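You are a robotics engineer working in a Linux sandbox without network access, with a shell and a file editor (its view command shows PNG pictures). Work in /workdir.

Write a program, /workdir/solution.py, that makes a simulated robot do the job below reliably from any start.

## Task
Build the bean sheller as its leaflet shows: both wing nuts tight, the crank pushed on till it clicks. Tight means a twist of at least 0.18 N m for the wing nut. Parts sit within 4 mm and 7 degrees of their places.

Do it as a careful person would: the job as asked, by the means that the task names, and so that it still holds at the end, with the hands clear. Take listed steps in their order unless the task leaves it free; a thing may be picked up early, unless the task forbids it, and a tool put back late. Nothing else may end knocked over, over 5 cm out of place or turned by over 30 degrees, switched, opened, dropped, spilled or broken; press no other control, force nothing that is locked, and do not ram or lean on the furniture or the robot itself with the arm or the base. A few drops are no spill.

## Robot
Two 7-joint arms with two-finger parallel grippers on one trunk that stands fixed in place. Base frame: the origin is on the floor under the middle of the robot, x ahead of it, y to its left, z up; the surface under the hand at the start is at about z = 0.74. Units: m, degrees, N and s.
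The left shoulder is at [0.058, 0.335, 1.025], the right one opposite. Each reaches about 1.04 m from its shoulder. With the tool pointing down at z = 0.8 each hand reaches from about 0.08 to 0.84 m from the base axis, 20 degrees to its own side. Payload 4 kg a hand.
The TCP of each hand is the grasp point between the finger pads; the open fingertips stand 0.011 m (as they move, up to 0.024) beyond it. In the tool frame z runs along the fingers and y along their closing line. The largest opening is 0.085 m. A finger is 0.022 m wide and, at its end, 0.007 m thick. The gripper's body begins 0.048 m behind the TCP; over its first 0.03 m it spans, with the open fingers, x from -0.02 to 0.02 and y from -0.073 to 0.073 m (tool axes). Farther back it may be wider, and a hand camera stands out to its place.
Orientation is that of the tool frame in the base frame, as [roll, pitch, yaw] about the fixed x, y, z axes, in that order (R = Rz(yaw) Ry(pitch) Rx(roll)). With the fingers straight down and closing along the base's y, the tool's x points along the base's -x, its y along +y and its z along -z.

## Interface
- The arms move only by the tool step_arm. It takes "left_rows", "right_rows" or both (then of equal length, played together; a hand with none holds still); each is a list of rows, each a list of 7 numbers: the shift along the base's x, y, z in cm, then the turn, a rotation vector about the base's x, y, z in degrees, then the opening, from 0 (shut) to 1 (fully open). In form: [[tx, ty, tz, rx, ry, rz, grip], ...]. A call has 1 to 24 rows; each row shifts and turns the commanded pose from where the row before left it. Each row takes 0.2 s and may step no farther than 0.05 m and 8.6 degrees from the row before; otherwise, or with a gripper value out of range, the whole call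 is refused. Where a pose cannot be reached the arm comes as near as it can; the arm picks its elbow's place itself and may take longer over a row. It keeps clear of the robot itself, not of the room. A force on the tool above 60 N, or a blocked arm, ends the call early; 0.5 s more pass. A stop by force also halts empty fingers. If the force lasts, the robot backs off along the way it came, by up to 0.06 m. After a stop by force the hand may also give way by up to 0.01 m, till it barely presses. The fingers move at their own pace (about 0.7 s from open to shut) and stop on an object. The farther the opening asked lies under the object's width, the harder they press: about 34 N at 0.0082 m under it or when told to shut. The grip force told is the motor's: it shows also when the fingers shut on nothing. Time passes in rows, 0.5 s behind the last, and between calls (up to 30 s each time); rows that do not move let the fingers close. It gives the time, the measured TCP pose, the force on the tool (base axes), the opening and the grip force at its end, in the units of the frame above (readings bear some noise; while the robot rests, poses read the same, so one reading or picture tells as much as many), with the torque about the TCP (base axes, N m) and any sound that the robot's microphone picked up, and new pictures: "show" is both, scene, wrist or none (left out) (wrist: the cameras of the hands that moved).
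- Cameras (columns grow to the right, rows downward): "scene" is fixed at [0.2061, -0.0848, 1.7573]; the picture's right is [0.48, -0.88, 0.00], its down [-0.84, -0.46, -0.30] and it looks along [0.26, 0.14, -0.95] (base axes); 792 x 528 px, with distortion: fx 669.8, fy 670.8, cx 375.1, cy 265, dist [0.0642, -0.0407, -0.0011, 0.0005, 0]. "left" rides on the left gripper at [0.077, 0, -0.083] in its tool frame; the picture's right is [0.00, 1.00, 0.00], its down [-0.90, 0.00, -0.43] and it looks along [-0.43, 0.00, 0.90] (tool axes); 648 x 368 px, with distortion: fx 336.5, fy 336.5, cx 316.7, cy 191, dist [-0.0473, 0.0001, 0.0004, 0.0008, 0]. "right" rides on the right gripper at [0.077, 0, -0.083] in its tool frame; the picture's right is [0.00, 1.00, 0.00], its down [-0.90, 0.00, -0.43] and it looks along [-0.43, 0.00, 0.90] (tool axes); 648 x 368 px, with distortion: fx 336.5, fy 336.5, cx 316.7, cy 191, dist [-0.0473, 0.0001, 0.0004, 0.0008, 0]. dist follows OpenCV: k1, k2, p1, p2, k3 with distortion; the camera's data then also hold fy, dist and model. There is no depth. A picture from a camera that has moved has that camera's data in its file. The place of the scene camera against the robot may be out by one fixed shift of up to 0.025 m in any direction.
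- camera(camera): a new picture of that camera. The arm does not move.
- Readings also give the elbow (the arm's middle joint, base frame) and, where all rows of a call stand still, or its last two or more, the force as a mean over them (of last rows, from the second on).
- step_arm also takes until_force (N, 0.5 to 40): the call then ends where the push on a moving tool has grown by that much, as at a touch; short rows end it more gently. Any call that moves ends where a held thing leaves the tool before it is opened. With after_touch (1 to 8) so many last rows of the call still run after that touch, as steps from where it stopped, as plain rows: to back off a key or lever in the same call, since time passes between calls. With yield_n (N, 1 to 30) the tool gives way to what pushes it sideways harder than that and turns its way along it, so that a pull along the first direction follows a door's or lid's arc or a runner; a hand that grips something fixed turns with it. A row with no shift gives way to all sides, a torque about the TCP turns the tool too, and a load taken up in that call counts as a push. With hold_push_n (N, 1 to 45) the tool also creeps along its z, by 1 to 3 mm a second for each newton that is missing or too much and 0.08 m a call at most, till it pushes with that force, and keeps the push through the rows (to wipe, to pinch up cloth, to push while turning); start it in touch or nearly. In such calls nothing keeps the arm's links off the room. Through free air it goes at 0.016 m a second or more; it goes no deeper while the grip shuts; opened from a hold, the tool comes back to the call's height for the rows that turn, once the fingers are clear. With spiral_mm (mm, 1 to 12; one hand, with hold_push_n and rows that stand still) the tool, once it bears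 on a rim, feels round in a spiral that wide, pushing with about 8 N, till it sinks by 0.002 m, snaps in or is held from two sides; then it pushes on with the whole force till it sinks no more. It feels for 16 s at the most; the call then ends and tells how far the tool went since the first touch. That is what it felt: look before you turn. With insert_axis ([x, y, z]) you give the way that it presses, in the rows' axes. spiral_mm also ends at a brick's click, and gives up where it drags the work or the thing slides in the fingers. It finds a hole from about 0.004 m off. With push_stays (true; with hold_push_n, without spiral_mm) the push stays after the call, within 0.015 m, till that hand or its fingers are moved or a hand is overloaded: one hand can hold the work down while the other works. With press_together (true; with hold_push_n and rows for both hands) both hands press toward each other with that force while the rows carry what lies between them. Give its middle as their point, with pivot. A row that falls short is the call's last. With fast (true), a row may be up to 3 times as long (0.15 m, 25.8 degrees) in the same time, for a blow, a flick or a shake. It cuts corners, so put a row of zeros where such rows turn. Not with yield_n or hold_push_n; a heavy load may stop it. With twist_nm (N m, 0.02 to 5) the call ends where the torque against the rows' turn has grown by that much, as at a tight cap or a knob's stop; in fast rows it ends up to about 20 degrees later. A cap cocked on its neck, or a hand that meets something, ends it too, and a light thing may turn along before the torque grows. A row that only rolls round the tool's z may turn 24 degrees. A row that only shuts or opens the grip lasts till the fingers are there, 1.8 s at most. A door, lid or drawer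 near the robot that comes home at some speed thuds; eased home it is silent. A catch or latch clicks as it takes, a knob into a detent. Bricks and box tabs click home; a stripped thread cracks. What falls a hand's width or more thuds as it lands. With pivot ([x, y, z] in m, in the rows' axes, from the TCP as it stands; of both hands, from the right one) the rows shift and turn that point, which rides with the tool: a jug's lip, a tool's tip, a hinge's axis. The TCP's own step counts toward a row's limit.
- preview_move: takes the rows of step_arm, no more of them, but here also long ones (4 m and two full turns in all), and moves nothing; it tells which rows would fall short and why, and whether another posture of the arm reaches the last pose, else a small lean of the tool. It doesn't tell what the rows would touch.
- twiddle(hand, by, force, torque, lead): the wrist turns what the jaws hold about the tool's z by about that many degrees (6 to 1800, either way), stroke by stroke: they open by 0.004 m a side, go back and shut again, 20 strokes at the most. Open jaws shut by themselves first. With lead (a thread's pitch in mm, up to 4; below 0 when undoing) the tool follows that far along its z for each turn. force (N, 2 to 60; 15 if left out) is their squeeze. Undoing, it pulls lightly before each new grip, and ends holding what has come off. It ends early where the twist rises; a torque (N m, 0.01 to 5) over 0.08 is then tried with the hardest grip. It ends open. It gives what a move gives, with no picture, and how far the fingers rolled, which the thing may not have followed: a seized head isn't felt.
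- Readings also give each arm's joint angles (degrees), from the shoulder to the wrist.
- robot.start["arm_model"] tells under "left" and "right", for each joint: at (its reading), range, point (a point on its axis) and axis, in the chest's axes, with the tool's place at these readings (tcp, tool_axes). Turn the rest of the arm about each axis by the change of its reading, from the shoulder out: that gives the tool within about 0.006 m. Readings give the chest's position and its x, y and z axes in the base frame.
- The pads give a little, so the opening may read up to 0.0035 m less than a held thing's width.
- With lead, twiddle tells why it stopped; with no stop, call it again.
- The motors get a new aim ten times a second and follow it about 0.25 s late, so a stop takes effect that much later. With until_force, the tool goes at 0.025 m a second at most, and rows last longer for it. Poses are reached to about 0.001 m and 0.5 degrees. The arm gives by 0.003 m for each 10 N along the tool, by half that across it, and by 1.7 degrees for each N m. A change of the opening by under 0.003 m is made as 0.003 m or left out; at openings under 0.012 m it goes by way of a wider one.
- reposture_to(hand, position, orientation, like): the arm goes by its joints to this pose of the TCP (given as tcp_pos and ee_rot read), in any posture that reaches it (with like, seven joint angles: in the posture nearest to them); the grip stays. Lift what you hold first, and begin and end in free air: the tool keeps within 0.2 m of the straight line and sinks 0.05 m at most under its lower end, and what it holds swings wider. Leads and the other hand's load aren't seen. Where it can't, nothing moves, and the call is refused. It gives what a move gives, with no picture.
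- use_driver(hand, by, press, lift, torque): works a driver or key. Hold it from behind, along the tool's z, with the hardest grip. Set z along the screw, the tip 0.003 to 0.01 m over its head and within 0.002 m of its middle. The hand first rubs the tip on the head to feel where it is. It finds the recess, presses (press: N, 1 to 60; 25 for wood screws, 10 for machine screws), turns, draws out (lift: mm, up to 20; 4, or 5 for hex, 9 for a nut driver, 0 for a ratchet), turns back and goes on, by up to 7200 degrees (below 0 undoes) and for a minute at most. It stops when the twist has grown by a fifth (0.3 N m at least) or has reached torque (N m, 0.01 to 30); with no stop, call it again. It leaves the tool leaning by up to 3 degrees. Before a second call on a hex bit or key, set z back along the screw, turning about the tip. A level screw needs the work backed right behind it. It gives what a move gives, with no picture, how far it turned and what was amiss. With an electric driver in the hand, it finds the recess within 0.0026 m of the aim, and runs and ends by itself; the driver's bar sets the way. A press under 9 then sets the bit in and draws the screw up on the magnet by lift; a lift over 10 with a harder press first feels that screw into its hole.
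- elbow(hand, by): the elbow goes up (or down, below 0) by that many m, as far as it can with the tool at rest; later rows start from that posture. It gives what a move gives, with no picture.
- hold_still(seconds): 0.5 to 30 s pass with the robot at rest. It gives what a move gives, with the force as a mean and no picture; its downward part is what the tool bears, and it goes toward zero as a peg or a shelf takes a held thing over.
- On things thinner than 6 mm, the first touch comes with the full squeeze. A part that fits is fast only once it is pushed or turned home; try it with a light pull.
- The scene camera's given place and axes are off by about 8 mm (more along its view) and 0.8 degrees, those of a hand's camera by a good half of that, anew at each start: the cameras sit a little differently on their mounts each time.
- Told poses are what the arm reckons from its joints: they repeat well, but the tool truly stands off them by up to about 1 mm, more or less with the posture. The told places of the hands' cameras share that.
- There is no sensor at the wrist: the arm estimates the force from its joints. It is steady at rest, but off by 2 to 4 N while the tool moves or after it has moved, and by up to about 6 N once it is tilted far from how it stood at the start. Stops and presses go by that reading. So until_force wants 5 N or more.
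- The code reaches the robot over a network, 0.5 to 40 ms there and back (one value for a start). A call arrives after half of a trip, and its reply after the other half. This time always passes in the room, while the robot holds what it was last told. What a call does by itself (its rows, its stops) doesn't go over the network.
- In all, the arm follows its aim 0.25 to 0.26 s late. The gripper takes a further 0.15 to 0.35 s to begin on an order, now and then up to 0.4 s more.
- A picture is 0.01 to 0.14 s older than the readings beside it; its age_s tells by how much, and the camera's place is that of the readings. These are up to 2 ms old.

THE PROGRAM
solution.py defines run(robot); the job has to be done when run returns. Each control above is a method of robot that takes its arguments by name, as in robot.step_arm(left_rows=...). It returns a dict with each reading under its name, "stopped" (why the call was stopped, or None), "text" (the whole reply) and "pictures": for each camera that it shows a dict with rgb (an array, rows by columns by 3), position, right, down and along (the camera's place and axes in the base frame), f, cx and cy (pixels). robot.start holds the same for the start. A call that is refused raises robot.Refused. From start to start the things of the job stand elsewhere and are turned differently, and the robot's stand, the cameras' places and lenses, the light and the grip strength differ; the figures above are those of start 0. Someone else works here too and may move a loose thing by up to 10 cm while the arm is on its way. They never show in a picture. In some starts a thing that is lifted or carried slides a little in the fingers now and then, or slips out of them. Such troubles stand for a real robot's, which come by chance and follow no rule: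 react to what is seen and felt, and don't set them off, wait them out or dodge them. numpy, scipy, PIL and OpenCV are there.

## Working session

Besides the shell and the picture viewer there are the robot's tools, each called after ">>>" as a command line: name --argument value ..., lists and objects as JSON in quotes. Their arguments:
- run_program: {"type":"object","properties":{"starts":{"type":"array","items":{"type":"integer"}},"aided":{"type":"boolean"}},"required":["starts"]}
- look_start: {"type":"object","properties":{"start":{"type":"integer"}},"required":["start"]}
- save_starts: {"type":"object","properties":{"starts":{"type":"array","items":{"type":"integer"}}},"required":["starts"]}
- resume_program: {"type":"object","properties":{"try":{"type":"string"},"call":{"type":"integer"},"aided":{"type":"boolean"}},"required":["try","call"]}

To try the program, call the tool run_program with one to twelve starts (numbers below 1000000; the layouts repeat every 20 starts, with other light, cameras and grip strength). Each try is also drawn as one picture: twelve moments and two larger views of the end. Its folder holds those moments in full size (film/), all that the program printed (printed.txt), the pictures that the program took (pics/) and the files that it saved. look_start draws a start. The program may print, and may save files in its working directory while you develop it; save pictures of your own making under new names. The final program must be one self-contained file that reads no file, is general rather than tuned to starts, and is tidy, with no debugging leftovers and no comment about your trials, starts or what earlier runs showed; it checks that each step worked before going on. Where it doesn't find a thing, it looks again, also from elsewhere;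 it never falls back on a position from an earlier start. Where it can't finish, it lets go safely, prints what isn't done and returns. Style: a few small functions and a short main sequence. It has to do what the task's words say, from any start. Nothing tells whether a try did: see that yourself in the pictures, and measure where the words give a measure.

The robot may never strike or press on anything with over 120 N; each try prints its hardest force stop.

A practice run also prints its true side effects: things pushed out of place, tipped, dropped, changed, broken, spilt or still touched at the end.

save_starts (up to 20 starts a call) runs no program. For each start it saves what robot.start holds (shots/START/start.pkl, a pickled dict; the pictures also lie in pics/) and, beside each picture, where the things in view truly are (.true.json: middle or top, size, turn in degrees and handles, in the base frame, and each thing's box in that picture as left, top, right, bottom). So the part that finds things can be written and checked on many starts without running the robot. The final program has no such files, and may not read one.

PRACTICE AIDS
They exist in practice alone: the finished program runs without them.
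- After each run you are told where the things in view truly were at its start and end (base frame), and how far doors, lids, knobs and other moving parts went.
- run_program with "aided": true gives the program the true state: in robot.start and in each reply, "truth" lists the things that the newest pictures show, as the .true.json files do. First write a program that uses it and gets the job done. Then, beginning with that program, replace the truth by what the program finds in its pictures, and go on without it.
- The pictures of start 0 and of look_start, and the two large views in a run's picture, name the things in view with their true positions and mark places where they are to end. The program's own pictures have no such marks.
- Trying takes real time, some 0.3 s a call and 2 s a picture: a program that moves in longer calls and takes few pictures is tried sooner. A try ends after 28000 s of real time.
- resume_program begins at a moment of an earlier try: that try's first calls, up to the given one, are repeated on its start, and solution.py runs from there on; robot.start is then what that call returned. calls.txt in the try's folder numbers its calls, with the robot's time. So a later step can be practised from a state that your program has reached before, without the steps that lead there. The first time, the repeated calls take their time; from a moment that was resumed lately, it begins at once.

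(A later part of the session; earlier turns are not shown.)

```bash
cd /workdir/dev; wc -l src/*.py; cat k9.py; cat src/70_plan.py
```

```text
   193 src/10_geom.py
   156 src/20_models.py
   248 src/30_view.py
   199 src/35_find.py
    89 src/40_kin.py
   277 src/50_arm.py
   196 src/60_bench.py
   256 src/70_plan.py
   445 src/80_steps.py
  2059 total
"planner test: a part dropped near its place, in each rest"
from n5 import *
from h1 import stable
import sys
K={k.name:k for k in KIT}
tl=lambda T:int(round(np.degrees(np.arccos(np.clip(-T[2,2],-1,1)))))
def drop(b,p,up,rng,spread_=70):
    kind=p.kind;others=[(BASE,pose()),(STANDS,pose()),(EASEL,b.leaflet),*b.things(p)]
    for _ in range(300):
        at=p.centre+np.r_[rng.uniform(-spread_,spread_,2),0];R=turn(Z,rng.uniform(0,360))@upright(up)
        T=resting(kind,R,at,0);C=apply(T,kind.shape.corners);low=C[C[:,2]<1.5];d=mat_depth(low).min(1);dd=mat_depth(C).min(1)
        if (d>0).all(): T=shifted(T,Z*MAT)
        elif (dd<0).all(): T=shifted(T,Z*TABLE)
        else: continue
        if apply(T,kind.shape.corners)[:,0].min()>-250 and clearance([(kind.shape,T)],others,3)>=2: return T
def solve(b,R,seat,p):
    out=[]
    for k in range(7):
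        t0=time.time()
        try: m=next_move(b,seat,[p])
        except Snag as e: return False,out+['NOWAY']
        if not m: return False,out+['NOWAY']
        a=m.arm;err=''
        if not m.end:
            m.part.moved=True;kind=m.part.kind;a.load,a.hold=m.part,inv(m.start.tool)@m.start.part;R.w=m.start.width;a.grip(0)
            goals=[(c,T@A) for c,T in spot_goals(b,a.load,kind.rests) for A in kind.alike]+[(c+3,T) for c,T in spot_goals(b,a.load,[m.start.part[2,:3]])]
            e=best_site(a,sites(kind,goals,inv(a.hold),a.width,b.solids(),LIFT,.5),np.inf);a.load=None;R.w=0;a.grip(85)
            if e: m.part.T=e[1].part
            out.append(f"ROUGH {kind.name} {m.cost:.0f} up {m.part.T[2,:3].round(1)}{'' if e else ' NOROOM'}");continue
        try:
            a.grip(m.start.opening);a.travel(backed(m.start.tool,HOVER),m.start.reach(a)[1]);a.move(m.start.tool)
            R.w=m.start.width;a.grip(0);a.load,a.hold=m.part,inv(m.start.tool)@m.start.part;a.move(shifted(a.tool,Z*25))
            top=shifted(m.end.tool,(seat.way[0]+seat.out*20-Z*seat.height(m.end.part)) if m.seat else Z*35)
            j=a.reach([top,m.end.tool])[1];a.travel(top,m.end.reach(a)[1] if j is None else j);a.move(m.end.tool)
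        except Snag as e: err=' SNAG '+str(e);a.snags.append((m.end if a.load else m.start).tool)
        a.load=None;R.w=0;a.grip(m.end.opening)
        if not err: a.move(backed(a.tool,HOVER));m.part.T=m.end.part
        out.append(f"{a.name[0]} c{m.cost:.0f} w{m.start.width} {tl(m.start.tool)}>{tl(m.end.tool)} {'SEAT' if m.seat else m.end.part[2,:3].round(1)} {time.time()-t0:.0f}s{err}")
        if m.seat and not err: return True,out
    return False,out
def case(args):
    name,up,seed=args;rng=np.random.default_rng(seed);kind=K[name];b,R=mk(int(rng.integers(20)))
    k=next(i for i,s in enumerate(seats()) if s.kind is kind);S=upto(b,k);p=b.loose(kind)[0]
    if (T:=drop(b,p,unit(np.array(up,float)),rng)) is None: return f'{name} {up} no place'
    p.T=levelled(kind,T);c=p.centre.round();ok,out=solve(b,R,S[k],p)
    return f"{'ok  ' if ok else 'FAIL'} {name} {np.round(up,1)} #{seed} at {c} yaw {np.degrees(np.arctan2(*T[1::-1,int(abs(up[0])>.9)])):.0f}: "+' | '.join(out)
if __name__=='__main__':
    from multiprocessing import Pool
    cv2.setNumThreads(1);n=int(sys.argv[1]);names=[k for k in K if any(a in k for a in sys.argv[2:])] or list(K);jobs=[]
    extra={'side frame':[Y,X],'feed chute':[-Z],'pod pan':[-Z],'wing nut':[-Z,X-0.07*Z,Z-0.6*X,Z-0.4*X]}
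    for name in names:
        ups=list(K[name].rests)+[u for u in extra.get(name,[]) if not any(u@v>.99 for v in K[name].rests)]
        jobs+=[(name,tuple(u),1000*j+s) for j,u in enumerate(ups) for s in range(n)]
    with Pool(2) as p:
        for t in p.imap(case,jobs): print(t,flush=True)


# ---------------------------------------------------------------- planning how to move a part

BITES = {(0, 14): 0, (0, 9): 0.7, (0, 5.5): 2, (0, 3): 4, (4.5, 4): 3.5, (-4.5, 4): 3.5, (5.5, 9): 3, (-5.5, 9): 3}
ROUGH_BITES = {6: 3, 9: 1.5, 13: 0.5, 20: 0}
SPARES = {16: 0, 9: 1.5, 5: 3.5}
HOVER = 70
LIFT = np.outer((0, 15, 40), Z)
Move = namedtuple("Move", "cost arm part start end seat")


class Seat:
    """A part's place in the sheller.

    way: where the part has to pass, measured from its place; it begins to engage at the last of these.
    mate: the earlier seat whose part guides it in.   turns: the ways round that it may go in.
    nudges: the sideways shifts that it is eased through on its way home, so that it catches on nothing.
    push: the force that it may take to get it in, in N.   slack: how far short it may stop, for it is pressed home later.
    """

    def __init__(self, kind, point, way, mate=None, turns=None, nudges=(), push=6, slack=2.3):
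        self.kind, self.T, self.mate, self.part = kind, pose(point), mate, None
        self.way, self.turns, self.nudges = np.array(way, float).reshape(-1, 3), turns or kind.alike, nudges
        self.out, self.push, self.slack = unit(self.way[-1]), push, slack

    def height(self, T):
        """How far a part at T stands out of the seat."""
        return apply(T - self.T, self.kind.shape.centre) @ self.out

    def in_line(self, T):
        return np.linalg.norm(np.cross(T[:3, 3] - self.T[:3, 3], self.out)) < 9


@cache
def grasps(kind):
    """The cost, the width and the tool's pose in the part's frame, for each way to hold the part."""
    found = {}
    for (point, axis, width, cost), sign, angle, (aside, bite) in itertools.product(kind.grips, BOTH, range(0, 360, 15), BITES):
        y, z = sign * axis, turn(axis, angle) @ np.roll(axis, 1)
        grasp = pose(point, np.c_[np.cross(y, z), y, z]) @ pose((aside, 0, bite - tip_reach(width)))
        found.setdefault(min(tuple(np.round(flip @ grasp, 2).flat) for flip in kind.flips), (cost + BITES[aside, bite], width, grasp))
    return list(found.values())


@cache
def crank_grasps():
    """Like grasps, for the crank: across its arm, between the hub and the handle, so that it can be pushed on."""
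    choices = ((0, -25, 0, 3), (0, -25, 15, 3), (1, -23, 22, 1), (1, -19, 40, 1), (2, -20, 35, 0))
    return [(cost, 6, pose((x, -18.7, 0), turn(X, side) @ turn(Y, -lean) @ turn(Z, way) @ DOWN) @ pose(Z * (bite - tip_reach(6))))
            for (cost, x, lean, bite), side, way in itertools.product(choices, (0, 180), (0, 180))]


def lying_nut_grasps(T):
    """Like grasps, for a nut on its side at T: level grips on the wing tips, with the pads just clear of the table."""
    width, lowest = NUT.grips[0][2], apply(T, NUT.shape.corners)[:, 2].min()
    floor, y = min((TABLE, MAT, 0), key=lambda level: abs(level - lowest)), unit(np.cross(Z, T[:3, 2]))
    for sign, lean in itertools.product(BOTH, range(0, 46, 15)):
        z = turn(y, lean) @ -Z
        R = np.c_[np.cross(sign * y, z), sign * y, z]
        edge = np.array(sorted(pads(round(width)).pieces[0].corners[:6] * (1, 0, 1) @ R.T, key=lambda corner: corner[2])[:2])
        yield 0, width, inv(T) @ pose(np.r_[apply(T, Z * 16)[:2] - edge[:, :2].mean(0), floor + 1.8 - edge[0, 2]], R)


def rough_grasps(kind, T):
    """Like grasps, for a part in an awkward place at T: every stretch of it that the pads can squeeze from above."""
    for yaw, lean in itertools.product(range(0, 180, 15), (0, 20, -20, 40, -40, 55, -55)):
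        R = turn(Z, yaw) @ turn(Y, lean) @ DOWN
        points, centre = apply(T, kind.shape.probes) @ R, apply(T, kind.shape.centre) @ R
        for x, (bite, cost) in itertools.product(np.arange(points[:, 0].min(), points[:, 0].max(), 5), ROUGH_BITES.items()):
            tip = points[np.abs(points[:, 0] - x) < 10, 2].min() + bite
            outside = np.maximum(np.abs(points[:, 0] - x) - 10, points[:, 2] - tip + 1)
            held = points[outside < 0]
            low, high, width = held[:, 1].min(), held[:, 1].max(), np.ptp(held[:, 1])
            faces = held[held[:, 1] < low + 0.8, ::2], held[held[:, 1] > high - 0.8, ::2]
            askew = np.linalg.norm(np.maximum(0, np.maximum(*(a.min(0) - b.max(0) for a, b in (faces, faces[::-1]))))) / (width + 3)
            taper = np.ptp(points[outside < 3, 1]) - width
            if 3 < width < 72 and askew < 0.4 and taper < 3:
                tool = pose(R @ (x, (low + high) / 2, tip - tip_reach(width)), R)
                yield from ((cost + 10 * askew + 1.5 * taper + abs(x - centre[0]) / 20, width, inv(T) @ tool @ A) for A in HALF_TURN)


def lying_nut(kind, T):
    return kind is NUT and abs(T[2, 2]) < 0.7


def holds(kind, T):
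    """The ways to hold the part as it lies at T."""
    if lying_nut(kind, T):
        return [*lying_nut_grasps(T), *((cost + 3, width, grasp) for cost, width, grasp in grasps(NUT) if abs(T[2, 0]) > 0.15 or width < 30)]
    return crank_grasps() if kind is CRANK else grasps(kind)


def lean_cost(T, weight):
    lean, roll = np.degrees(np.arccos(np.clip(-T[2, 2], -1, 1))), np.degrees(np.arcsin(min(1, abs(T[2, 1]))))
    return weight * ((lean / 15) ** 1.5 + roll / 10 + 2 * max(0, -T[2, 0])) if lean < 66 else np.inf


class Site:
    """A pose at which the hand might take up or put down a part, with a first cost; way holds the shifts that it passes."""

    def __init__(self, cost, kind, part, grasp, width, solids, way):
        self.cost, self.kind, self.part, self.tool, self.width, self.solids, self.way = cost, kind, part, part @ grasp, width, solids, way
        self.reach = cache(lambda arm: arm.reach([backed(self.tool, HOVER), self.tool, shifted(self.tool, way[-1])]))

    @cached_property
    def room(self):
        """The cost of the hand's nearness to other things as it comes, shuts or opens and leaves; and the opening for that."""
        shut, options = 4, [(np.inf, self.width)]
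        for by in self.way:
            shut = clearance(hand_at(shifted(self.tool, by), self.width), self.solids, shut) if shut > 0.9 else 0
        for spare, cost in SPARES.items() if shut > 0.9 else ():
            gap, opening = shut, min(self.width + spare, WIDEST)
            for by in (0, 12, 30, HOVER):
                gap = clearance(hand_at(backed(self.tool, by), opening), [(self.kind.shape, self.part), *self.solids], gap)
            options.append((cost + 4 - gap if gap > 0.9 else np.inf, opening))
            if gap == shut:
                break
        return min(options)

    @property
    def opening(self):
        return self.room[1]


def best_site(arm, sites, bound):
    """The whole cost of the best of the sites for this arm, and that site; None unless it costs less than the bound."""
    best = None
    for site in sites:
        if site.cost < bound and (cost := site.cost + site.room[0] + arm.wariness(site.tool)) < bound:
            if (cost := cost + site.reach(arm)[0]) < bound:
                best, bound = (cost, site), cost - 0.3
    return best


def sites(kind, options, grasp, width, solids, way, weight):
    """The sites for those of the options (cost, part's pose) at which the hand does not lean too far, the cheapest first."""
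    costed = [(cost + lean_cost(P @ grasp, weight), P) for cost, P in options]
    return sorted((Site(cost, kind, P, grasp, width, solids, way) for cost, P in costed if np.isfinite(cost)), key=lambda site: site.cost)


class Errand:
    """The task of bringing a part to one of the goals (cost, pose): at the seat if there is one, else on the mat."""

    def __init__(self, bench, part, goals, seat=None):
        self.bench, self.part, self.goals, self.seat = bench, part, goals, seat
        self.solids, self.known, self.bound = bench.solids(part), {}, (22 if seat else 31) + 12 * part.moved

    def ends(self, grasp, width):
        kind, seat, key = self.part.kind, self.seat, grasp.round(2).tobytes()
            way, weight = (LIFT, 0.5) if seat is None else (np.r_[LIFT[:2], seat.way[::-1]], 3 if kind is NUT else 1)
            self.known[key] = sites(kind, self.goals, grasp, width, self.solids, way, weight)

    def best_move(self, T, bound):
        """The best way to do it if the part lies at T, or None if there is none that costs less than the bound."""
        kind, best, candidates = self.part.kind, None, []
        lying = [(0, T @ A) for A in kind.alike]
        for cost, width, grasp in [] if self.seat and lying_nut(kind, T) else holds(kind, T):
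            if (starts := sites(kind, lying, grasp, width, self.solids, LIFT, 0.5)) and (ends := self.ends(grasp, width)):
                candidates.append((cost, starts, ends))
        arms = self.bench.arms[1:] if self.seat and kind is CRANK else self.bench.arms
        for (cost, starts, ends), arm in itertools.product(sorted(candidates, key=lambda c: c[0] + c[1][0].cost + c[2][0].cost), arms):
            fewer, more = (ends, starts) if self.seat else (starts, ends)
            first = best_site(arm, fewer, bound - cost - more[0].cost)
            if second := first and best_site(arm, more, bound - cost - first[0]):
                start, end = (second[1], first[1]) if self.seat else (first[1], second[1])
                best = Move(cost + first[0] + second[0], arm, self.part, start, end, self.seat)
                bound = best.cost - 0.3
        return best

    def prelude(self, ups):
        """The errand of setting the part down, as it lies or with one of these directions up, so that this one becomes easy."""
        ups = [*ups, *(up for up in [self.part.T[2, :3]] if np.max(np.array(ups) @ up) < 0.99)]
        goals = [(cost + move.cost, T) for cost, T in spot_goals(self.bench, self.part, ups) if (move := self.best_move(T, self.bound - 3))]
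        least = min((cost for cost, _ in goals), default=0)
        return Errand(self.bench, self.part, [(cost - least, T @ A) for cost, T in goals for A in self.part.kind.alike])


def cheapest(errands):
    best = None
    for errand in errands:
        best = errand.best_move(errand.part.T, best.cost if best else errand.bound) or best
    return best


def seat_goals(seat):
    """The poses at which a part may be let go into the seat, with their costs."""
    return [(0.15 * height, shifted(seat.T @ A, Z * height)) for height in range(seat.kind.fall, -1, -3) for A in seat.turns]


def room_on_mat(solids):
    """For each square mm of the mat, by y and x from its corner, how far off the nearest of the solids is."""
    free = np.ones((int(np.ptp(MAT_Y)), int(np.ptp(MAT_X))), np.uint8)
    for shape, T in solids:
        for corners in np.split(apply(T, shape.corners)[:, :2] - (MAT_X[0], MAT_Y[0]), shape.starts):
            cv2.fillConvexPoly(free, cv2.convexHull(corners.astype(np.int32)), 0)
    return cv2.distanceTransform(free, cv2.DIST_L2, 5)


def spot_goals(bench, part, ups):
    """Poses on free spots of the mat, with one of these directions of the part up: a few for each way round."""
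    kind, goals = part.kind, []
    room, spots = room_on_mat([(BASE, pose()), (STANDS, pose()), *bench.things(part)]), grid(range(-160, 81, 15), range(-345, 346, 15), [0])
    for R in (turn(Z, yaw) @ upright(up) for up in ups for yaw in np.arange(0, kind.period(up), 45)):
        points = (spots[:, None] + apply(resting(kind, R, 0 * X, MAT), kind.shape.probes[::5]))[..., :2]
        x, y = np.int32(points - (MAT_X[0], MAT_Y[0])).transpose(2, 0, 1)
        gaps = np.where(mat_depth(points).min(2) > 8, room[y % room.shape[0], x % room.shape[1]], 0).min(1)
        costs = np.where(gaps > 12, np.maximum(0, 60 - gaps) / 12 + np.abs(spots[:, 1]) / 150, np.inf)
        for _ in range(4):
            if np.isfinite(cost := costs.min()):
                goals.append((cost, resting(kind, R, spot := spots[costs.argmin()], MAT)))
                costs[np.linalg.norm(spots - spot, axis=1) < 80] = np.inf
    return goals


def clearing_move(bench, parts):
    """A move, with no end chosen yet, that takes one of the parts or a neighbour out of a tight corner; or None."""
    def remoteness(other):
        return min(np.linalg.norm((other.centre - part.centre)[:2]) for part in parts) - other.centre[2] + 130 * bool(other.kind.perch)

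    for part in sorted((part for part in bench.loose() if not part.moved and remoteness(part) < 150), key=remoteness):
        solids = bench.solids(part)
        starts = sorted((site for cost, width, grasp in rough_grasps(part.kind, part.T)
                         for site in sites(part.kind, [(cost, part.T)], grasp, width, solids, LIFT, 0.5)), key=lambda site: site.cost)
        if best := best_site(arm := bench.arms[int(part.centre[1] < 0)], starts, 25):
            return Move(best[0], arm, part, best[1], None, None)
    return None


def next_move(bench, seat, parts):
    """The move that takes one of the parts to the seat, or else the first of several moves that do; None if there is none."""
    errands = [Errand(bench, part, seat_goals(seat), seat) for part in parts]
    for ups in ([Z], [up for up in seat.kind.rests if np.abs(up).max() > 0.99 or seat.kind is CHUTE]):
        if move := cheapest(errands):
            return move
        errands = [errand.prelude(ups) for errand in errands]
    return cheapest(errands) or clearing_move(bench, parts)


def seats():
    """The seats in the leaflet's order."""
    frames = [Seat(FRAME, (0, y, 0), Z * STUD_TOP) for y in (62, -62)]
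    brass, white, black = ([Seat(kind, frame.T[:3, 3] + Z * z, Z * (118 - z), frame, nudges=np.outer((2.2, 1), unit(frame.T[:3, 3])))
                            for frame in frames] for kind, z in ((BRASS, 40), (WHITE, 56), (BLACK, 87)))
    lower, upper = (Seat(kind, Z * z, [Z * (125 - z), Z * 7], nudges=np.outer((2.5, -2.5, 0), Y))
                    for kind, z in ((BLACK_ROLLER, 56), (WHITE_ROLLER, 87)))
    across = [pose(R=turn(Z, 90 * s)) @ flip for s in BOTH for flip in BUFFER.flips]
    return [*frames, *brass, lower, *white, upper, *black,
            *(Seat(BUFFER, below.T[:3, 3] + Z * 13, [Z * 20, Z * 11], below, across, push=13) for below in black),
            Seat(PAN, (66, 0, 0), Z * 6, nudges=1.8 * np.array([X + Y, Y - X, -X - Y, X - Y, 0 * X])), Seat(CHUTE, (-51.9, 0, 0), Z * 17.5),
            Seat(PLATE, Z * 118, Z * 21.5, slack=5),
            *(Seat(NUT, (*at, THREAD_TOP), Z * 7, turns=[pose(R=turn(Z, a)) for a in range(0, 360, 45)]) for at in STUDS),
            Seat(GUARD, (0, 104, 0), [(0, 40, 19), Z * 19, Z * 11.5]),
            Seat(CRANK, (0, -82, 87), -Y * 18, upper, [pose(R=turn(Y, a)) for a in range(0, 360, 5)], slack=8)]
```

```bash
cd /workdir/dev; cat src/80_steps.py
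```

```text
# ---------------------------------------------------------------- handling parts

IN_HAND = spread((1, 0.5, 0.8), (1, 3, 1))
ON_BASE = spread((1, 1, 0.7), 0.2)
SEATED = spread((0.7, 0.7, 0.1), (0.2, 0.2, 1))
SLIDES = grid(np.arange(-10, 10.5), [0], np.arange(-6, 20.5))
PITCH, TIGHT = 1, 0.42
HANGING = pose((0, -86.5, 87), turn(Y, -90))
TAPS = sorted(grid((0, 1, -1), (0, 1, -1, 2, -2), [0]), key=np.linalg.norm)
PLAY = grid(np.arange(-1.5, 2), np.arange(-1.5, 2), [0])


def look_at_load(bench, arm):
    """A view in which the hold on the load has been measured afresh."""
    view, shape, pinch = arm.look(), arm.load.kind.held, Z * 12
    tool, view.tool = view.tool, pose()
    swings = sorted(np.arange(-8, 9) * np.clip(90 / shape.radius, 1.5, 3), key=abs)
    trials = [pose(pinch, turn(Y, swing)) @ pose(-pinch) @ arm.hold for swing in swings]
    trials += [arm.hold @ pose(R=turn(Z, a)) for a in range(-24, 25, 6) if arm.load.kind is NUT]
    others = [(other, inv(tool) @ T) for other, T in bench.fixtures() if clearance(hand_at(tool, arm.width), [(other, T)], 25) < 25]
    hold, seen = locate(shape, trials, SLIDES, [view], others, IN_HAND, apply(inv(arm.hold), pinch))
    note("in hand", show(pose(Z * -12) @ hold @ inv(arm.hold) @ pose(Z * 12)), seen, arm.width, wrong(arm.load, tool @ hold, tool))  # dev
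    arm.hold, view.tool = hold, tool
    if seen < 0.12:
        raise Snag(f"the {arm.load.kind.name} does not sit in the fingers as it should")
    return view


def skimming(arm, tool, site):
    """The tool pose, at the height found by touch at which the shutting fingers just clear the table."""
    arm.step(shifted(tool, -Z * 7), 1, until_force=5)
    arm.relax()
    rise = 0.8 + (tip_reach(site.opening) - tip_reach(site.width)) * tool[2, 2]
    note("skim", arm.tool[2, 3] + rise - tool[2, 3], arm.force)  # dev
    return shifted(tool, Z * (arm.tool[2, 3] + rise - tool[2, 3]))


def sighted(bench, move):
    """The part's pose as the hovering hand sees it; at the seat, where others crowd it, as it has just been inspected."""
    site = move.start
    _, T, agreement = bench.check(move.part, site.part, [move.arm.look()])
    note("before grasp", T is not None and show(pose(-site.part[:3, 3]) @ T @ inv(site.part) @ pose(site.part[:3, 3])), agreement, wrong(move.part, T))  # dev
    if agreement >= SEEN and apart(T @ inv(site.part) @ site.tool, site.tool)[0] <= 5:
        return T
    if move.seat and move.seat.in_line(site.part):
        return site.part
    raise Snag(f"the {move.part.kind.name} is not where it was")


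def squeeze(move, tool):
    """Shuts the fingers on the part. A nut that gets caught by its hub instead of its wings is kept, so as to be put aside."""
    arm, part, width = move.arm, move.part, move.start.width
    arm.grip(width - 9 if move.end else 0)
    note("gripped", arm.width, arm.read("grip_force"), arm.force, show(inv(tool) @ arm.tool))  # dev
    held = as_planned = arm.pinching and (not move.end or abs(arm.width - width + 0.5) <= min(3.5, width / 2))
    if not held and lying_nut(part.kind, part.T) and width < 30:
        arm.grip(0)
        held = arm.pinching
    if held:
        arm.load, arm.hold = part, shifted(inv(tool) @ part.T, (inv(arm.tool) @ tool)[:3, 3] * (1, 0, 1))
    if not as_planned:
        raise Snag(f"the {part.kind.name} is not between the fingers as planned")


def take(bench, move):
    """Grips the part."""
    arm, part, site = move.arm, move.part, move.start
    arm.grip(site.opening)
    arm.travel(backed(site.tool, HOVER), site.reach(arm)[1])
    T = part.T = sighted(bench, move)
    tool = T @ inv(site.part) @ site.tool
    arm.move(backed(tool, 35))
    if move.end and lying_nut(part.kind, T) and site.width > 30 and abs(site.tool[2, 1]) < 0.05:
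        tool = shifted(site.tool, (tool - site.tool)[:3, 3] * (1, 1, 0))
        arm.move(shifted(tool, Z * 3), 3, until_force=7)
        tool = skimming(arm, tool, site)
    else:
        arm.move(tool, 3, until_force=7)
    arm.settle(tool)
    squeeze(move, tool)


def lift(arm, seat):
    """Frees the load: back along the way into the seat if it is on that way, else straight up."""
    if not seat.in_line(arm.carried):
        return arm.move(shifted(arm.tool, Z * 25), 5)
    length = seat.way[0] @ seat.out
    for by in (seat.out * max(0, length - seat.height(arm.carried)), seat.way[0] + seat.out * (20 - length)):
        arm.move(shifted(arm.tool, by), 4, until_force=15)


def seat_as_seen(bench, arm, seat):
    """The correction that takes the seat's drawn place to where this arm finds it now."""
    view = look_at_load(bench, arm)
    load = [(arm.load.kind.shape, view.tool @ arm.hold)]
    fix = fit(BASE, pose(), [view], bench.things() + load, prior=ON_BASE, pivot=seat.T[:3, 3])[0]
    note("base seen", show(inv(seat.T) @ fix @ seat.T))  # dev
    if seat.mate:
        mate = seat.mate.part
        T = fit(mate.kind.shape, fix @ mate.T, [view], [(BASE, fix), *bench.things(mate), *load], (4, 3, 3, 2, 2, 2), SEATED)[0]
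        note("mate seen", show(inv(mate.T) @ inv(fix) @ T))  # dev
        fix = T @ inv(mate.T)
    return fix


def approach(move):
    """Where the load has to pass on its way in, measured from where it is let go; it waits at the first of these."""
    way = move.seat.way - move.seat.out * move.seat.height(move.end.part)
    return [way[0] + move.seat.out * 20, *way[:-1], way[-1] + move.seat.out * 8, way[-1] + move.seat.out * 3]


def bring(arm, site, by):
    """Carries the load to where it waits, that far from its place at the site."""
    hover = shifted(site.part, by) @ inv(arm.hold)
    joints = arm.reach([hover, site.part @ inv(arm.hold)])[1]
    arm.travel(hover, site.reach(arm)[1] if joints is None else joints)


def line_up(bench, move):
    """Takes the load on to the mouth of its seat and gives its goal there."""
    arm, goal = move.arm, seat_as_seen(bench, move.arm, move.seat) @ move.end.part
    for by in approach(move)[1:]:
        arm.move(shifted(goal, by) @ inv(arm.hold), 4, until_force=8)
    arm.settle(shifted(goal, by) @ inv(arm.hold))
    return goal


def hold_down(arm):
    """Presses on the top plate with the shut fingertips and keeps up the push."""
    tool = pose((0, 15, PLATE_TOP), turn(X, -15) @ turn(Z, -90) @ DOWN) @ pose(-Z * tip_reach(4))
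    arm.grip(4)
    arm.travel(backed(tool, 30), arm.reach([backed(tool, 30), tool])[1], alone=False)
    arm.move(backed(tool, 7))
    arm.play([np.zeros(6)] * 10, hold_push_n=35, push_stays=True)
    if arm.force[2] < 20:
        raise Snag("the sheller is not held down")


def shortfall(arm, seat, goal):
    return (arm.carried[:3, 3] - goal[:3, 3]) @ seat.out


def sink(arm, seat, goal):
    """Eases the load toward its goal, and lightly onto its seat, till it is there or bears on something; tells how far it is short."""
    beyond = 1.5 * (seat.height(goal) < 2) + 0.3 * (seat.push - 6)
    arm.carry(shifted(goal, -seat.out * beyond), 2, until_force=seat.push)
    note("sink", show(inv(goal) @ arm.carried), arm.force)  # dev
    return shortfall(arm, seat, goal)


def feel_round(arm, seat, goal):
    """Lets the load find its way in from where it bears on a rim; gives the goal in line with that."""
    arm.look()  # dev
    arm.play([np.zeros(6)] * 2, hold_push_n=8, spiral_mm=4, insert_axis=(arm.chain.frame[:3, :3].T @ -seat.out).tolist())
    note("spiral", show(inv(goal) @ arm.carried), arm.force)  # dev
    return pose(arm.carried[:3, 3] - seat.out * shortfall(arm, seat, goal), goal[:3, :3])


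def tap_round(arm, seat, goal):
    """Tries the load beside the rim that it bears on, without dragging it; gives the goal in line with the way in."""
    short = shortfall(arm, seat, goal)
    for by in TAPS:
        arm.carry(shifted(arm.carried, seat.out * 4), 2)
        arm.settle(shifted(goal, by + seat.out * (short + 4)) @ inv(arm.hold))
        arm.carry(shifted(goal, by + seat.out * (short - 4)), 2, until_force=seat.push)
        note("tap", by, show(inv(goal) @ arm.carried), arm.force)  # dev
        if shortfall(arm, seat, goal) < short - 3:
            return shifted(goal, by)
    raise Snag(f"the {seat.kind.name} finds no way in")


def insert(arm, seat, goal):
    """Lowers the load to its goal; tells whether it got there."""
    for _ in range(3):
        if (short := sink(arm, seat, goal)) < 7 and len(seat.nudges):
            for nudge in seat.nudges:
                arm.carry(shifted(goal, nudge + seat.out * (max(0, shortfall(arm, seat, goal)) - 1.5)), 1, until_force=10)
                note("nudge", show(inv(goal) @ arm.carried), arm.force)  # dev
            short = sink(arm, seat, shifted(goal, seat.nudges[-1]))
        if short < seat.slack:
            return True
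        goal = (tap_round if seat.kind is GUARD else feel_round)(arm, seat, goal)
    return sink(arm, seat, goal) < seat.slack


def push_on(arm, seat, goal):
    """Pushes the crank along its shaft, harder step by step, until it clicks; then draws the roller back to its place."""
    for wanted in range(10, 56, 3):
        if arm.clicked:
            arm.relax()
            return arm.settle(shifted(arm.tool, seat.out * (seat.height(HANGING) - shortfall(arm, seat, goal))))
        arm.shove(-seat.out * np.clip(0.5 * (wanted - arm.force @ seat.out), 0.5, 3))
        note("push", wanted, arm.clicked, show(inv(goal) @ arm.carried), arm.force, arm.other.force)  # dev
    raise Snag("the crank does not click")


def let_go(arm, opening):
    arm.relax()
    arm.load.T, arm.load = arm.carried, None
    arm.grip(opening)
    arm.move(backed(arm.tool, 25), 5)
    arm.move(backed(arm.tool, HOVER - 25))


def set_down(arm, site):
    part = arm.load
    bring(arm, site, Z * 35)
    arm.carry(shifted(site.part, -Z * 3), 2, until_force=5)
    note("set down", show(inv(site.part) @ arm.carried), arm.force)  # dev
    let_go(arm, site.opening)
    part.T, part.studied = site.part, False


def press_home(arm, top):
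    """Presses down on the point with the shut fingertips."""
    tool = pose(top + Z * tip_reach(4), upright(-arm.tool[:3, 2]) @ arm.tool[:3, :3])
    arm.grip(4)
    arm.move(backed(tool, 14))
    arm.play([np.zeros(6)] * 12, hold_push_n=26)
    note("pressed", show(inv(tool) @ arm.tool), arm.force)  # dev
    arm.move(backed(tool, 45))
    arm.grip(WIDEST)


def put_in(bench, move):
    """Takes the load into its seat and lets go of it."""
    arm, seat = move.arm, move.seat
    bring(arm, move.end, approach(move)[0])
    if seat.kind is CRANK:
        hold_down(arm.other)
    arm.clicked = False
    if not insert(arm, seat, goal := line_up(bench, move)):
        lift(arm, seat)
        if not insert(arm, seat, goal := line_up(bench, move)):
            raise Snag(f"the {seat.kind.name} does not go in")
    if seat.kind is CRANK:
        push_on(arm, seat, goal)
    note("let go", show(inv(goal) @ arm.carried), arm.force)  # dev
    let_go(arm, move.end.opening)
    if seat.kind is BUFFER:
        press_home(arm, goal[:3, 3] + Z * (seat.T[2, 3] + BUFFER.shape.high[2] - goal[2, 3]))


def upsets(seat, T):
    """T, and the poses near it in which a part may have come to rest at its seat."""
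    kind, centre = seat.kind, apply(T, seat.kind.shape.centre)
    if kind is NUT:
        return [shifted(T, Z * z) @ pose(R=turn(Z, a)) for z in (0, -3, -6, 3, 6) for a in sorted(range(-90, 90, 10), key=abs)]
    if kind is CRANK:
        return [T @ pose(R=turn(Y, a)) for a in sorted(range(-90, 91, 4), key=abs)]
    tilts = [pose(centre + Z * 2.6, turn(X, s * 3)) @ pose(-centre) @ T for s in BOTH if kind.shape.radius > 50]
    return [shifted(T, Z * z) for z in range(0, kind.fall + 12, 2)] + tilts


def inspect(bench, arm, part, seat, yaws):
    """The pose in which views from these sides show the part at its seat, or None."""
    shape, others, centre = part.kind.shape, bench.fixtures(part), part.centre
    side, views = np.sign(round(centre[1] / 30) or arm.side), [arm.look()]
    for yaw in yaws:
        with suppress(Snag):
            views.append(arm.look_at(centre, 130 + 1.5 * shape.radius, -yaw * side, -20))
    for view in views:
        view.tool = inv(fit(BASE, pose(), [view], [*others[1:], (shape, part.T)], prior=ON_BASE, pivot=centre)[0]) @ view.tool
    T, seen = locate(shape, upsets(seat, part.T), PLAY, views, others, spread((0.8, 0.8, 2), 2), shape.centre, 0.003)
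    note("seated", show(pose(-centre) @ T @ inv(part.T) @ pose(centre)), seen, np.max(apply(T - part.T, shape.corners) @ seat.out), wrong(part, T))  # dev
    return T if seen > 0.22 else None


def confirm(bench, arm, part, seat, expected):
    """Finds out whether a part that has left the hand sits in its seat; if not, it counts as loose wherever it is seen."""
    part.seat = seat.part = None
    for yaws in ((60,), (25, 95)):
        part.T = expected
        if (T := inspect(bench, arm, part, seat, yaws)) is not None:
            if np.max(apply(T - expected, part.kind.shape.corners) @ seat.out) > seat.slack + part.kind.fall:
                part.T, part.studied = T, True
            else:
                part.seat, seat.part = seat, part
                part.T = pose(np.r_[expected[:2, 3], T[2, 3]], upright(T[:3, 2]) @ T[:3, :3]) if part.kind is NUT else expected
            return
        bench.parts.remove(part)
        bench.look_around(part.centre)
        if part.kind not in bench.missing():
            return
        bench.parts.append(part)
    bench.parts.remove(part)


def best_posture(bench, tools):
    """Of these tool poses, the one that an arm can come down on best: that arm, the pose and the joint angles above it."""
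    options = [(arm, tool, *arm.reach([backed(tool, 30), tool])) for arm in bench.arms for tool in tools]
    arm, tool, _, joints = min(options, key=lambda o: o[2] + (0 if o[3] is None else np.abs(o[3][6]) / 30))
    if joints is None:
        raise Snag("neither arm can reach the place")
    return arm, tool, joints


def comes_tight(arm):
    """Whether the twist on the nut rises and holds up as it is turned on by small steps."""
    twists = []
    while len(twists) < 5 or (len(twists) < 16 and np.mean(twists[-4:]) > TIGHT / 3):
        arm.roll(3, 3)
        twists.append(arm.twist)
        note("twist", arm.twist, arm.width)  # dev
        if len(twists) > 1 and min(twists[-2:]) > TIGHT:
            return True
    return False


def screw_down(arm, nut, halfway):
    """Turns the nut down its stud by half turns of the wings until it is tight; halfway is the tool's pose in the middle of each."""
    tool = halfway @ pose(R=turn(Z, -90))
    arm.roll(-90, 22.5)
    for _ in range(24):
        arm.move(tool, 5, until_force=8)
        arm.settle(tool)
        arm.grip(0)
        note("wings", arm.width, arm.force, tool[2, 3] - tip_reach(3))  # dev
        if not 2 < arm.width < 7:
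            raise Snag("the wings are not between the fingers")
        turned = 0
        while turned < 175 and arm.roll(180 - turned, 10, PITCH / 2 * (1 - turned / 180), twist_nm=TIGHT):
            tight, turned = comes_tight(arm), apart(tool, arm.tool)[1]
            note("stopped", tight, turned, show(arm.tool), wrong(nut, nut.T))  # dev
            if tight:
                nut.T = pose(np.r_[nut.T[:2, 3], PLATE_TOP], arm.tool[:3, :3] @ DOWN)
                return
        arm.grip(46)
        arm.roll(-180, 22.5)
        tool = backed(tool, -PITCH / 2 * (tool[2, 3] - tip_reach(3) > PLATE_TOP + 11.2))
    raise Snag("the wing nut does not come tight")


def tighten(bench, seat):
    """Screws the nut tight and looks at it; tells whether it is down on the plate."""
    nut, tight = seat.part, False
    arm, halfway, joints = best_posture(bench, [nut.T @ pose(Z * (11.2 + tip_reach(3)), turn(Z, 90 * s) @ DOWN) for s in BOTH])
    arm.grip(46)
    arm.travel(backed(halfway, 30), joints)
    with suppress(Snag):
        screw_down(arm, nut, halfway)
        tight = True
    arm.grip(46)
    arm.move(backed(arm.tool, HOVER))
    confirm(bench, arm, nut, seat, nut.T)
    return tight and seat.part and nut.T[2, 3] < PLATE_TOP + 3


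def put_aside(bench, arm):
    """Sets the load down on a free spot, however it is held."""
    kind = arm.load.kind
    goals = [(cost, T @ A) for cost, T in spot_goals(bench, arm.load, kind.rests) for A in kind.alike]
    goals += [(cost + 3 + z, shifted(T, Z * z)) for cost, T in spot_goals(bench, arm.load, [arm.carried[2, :3]]) for z in (0, 4, 10)]
    for width in (arm.width, min(arm.width + 14, WIDEST)):
        if best := best_site(arm, sites(kind, goals, inv(arm.hold), width, bench.solids(), LIFT, 0.5), np.inf):
            return set_down(arm, best[1])
    raise Snag(f"there is no room to put the {kind.name} down")


def free_hand(bench, move, seat):
    """Leaves the hand empty and clear after a snag; tells whether the part has been set down in good order."""
    arm = move.arm
    arm.look()  # dev
    arm.snags.append((move.end if arm.load and move.end else move.start).tool)
    with suppress(Snag):
        arm.relax()
        if arm.load and arm.pinching:
            lift(arm, seat)
            put_aside(bench, arm)
            return True
    with suppress(Snag):
        if arm.load and arm.pinching:
            arm.step(shifted(arm.tool, Z * (TABLE - arm.tool[2, 3])), 5, until_force=6)
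    if arm.load:
        arm.load.T, arm.load = arm.carried, None
    arm.grip(max(arm.opening, min(move.start.opening, arm.width + 16)))
    if clearance(arm.body(arm.tool), bench.solids(), 14) < 14:
        arm.step(backed(arm.tool, 25), 5)
    return False


def attempt(bench, seat):
    """Makes one move toward filling the seat, and brings what is known up to date whatever comes of it."""
    if not (move := next_move(bench, seat, bench.candidates(seat.kind))):
        print(f"The {seat.kind.name} needs another look: there is no way to take it as it seems to lie.")
        return bench.start_afresh(seat.kind)
    arm, part = move.arm, move.part
    note("move", seat.kind.name, arm.name, round(move.cost, 1), show(move.start.tool), move.end and show(move.end.tool), bool(move.seat), part.kind.name, move.start.width)  # dev
    try:
        take(bench, move)
        lift(arm, seat)
        if not move.end:
            part.moved = True
            return put_aside(bench, arm)
        look_at_load(bench, arm)
        if not move.seat:
            return set_down(arm, move.end)
        put_in(bench, move)
    except Snag as snag:
        note("SNAG", snag)  # dev
        print(f"The {part.kind.name} needs another try: {snag}.")
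        part.studied, held = False, arm.load
        if free_hand(bench, move, seat):
            return
        if not (move.seat and seat.in_line(part.T)):
            bench.parts = [other for other in bench.parts if other is not held]
            return bench.look_around(part.centre)
    confirm(bench, arm, part, seat, HANGING if seat.kind is CRANK else shifted(move.end.part, -Z * seat.height(move.end.part)))


def fill(bench, seat):
    """Fits a part into the seat for good."""
    for arm in bench.arms:
        arm.snags = []
    for _ in range(30):
        if not seat.part:
            attempt(bench, seat)
        if seat.part and (seat.kind is not NUT or tighten(bench, seat)):
            return
    raise Snag(f"the {seat.kind.name} could not be fitted")


def stand_clear(bench):
    """Sets down what the hands may still hold and takes them away."""
    for arm in sorted(bench.arms, key=lambda arm: not arm.load):
        with suppress(Snag):
            if arm.load:
                put_aside(bench, arm)
            arm.park()
            arm.grip(WIDEST)


def run(robot):
    bench, todo = Bench(robot), seats()
    try:
        bench.survey()
        while todo:
            fill(bench, todo[0])
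            todo.pop(0)
        print("The bean sheller is built: both wing nuts are tight and the crank has clicked on.")
    except (Snag, robot.Refused) as snag:
        print(f"Stopped, because {snag}. Not done: {', '.join(seat.kind.name for seat in todo)}.")
    stand_clear(bench)
```

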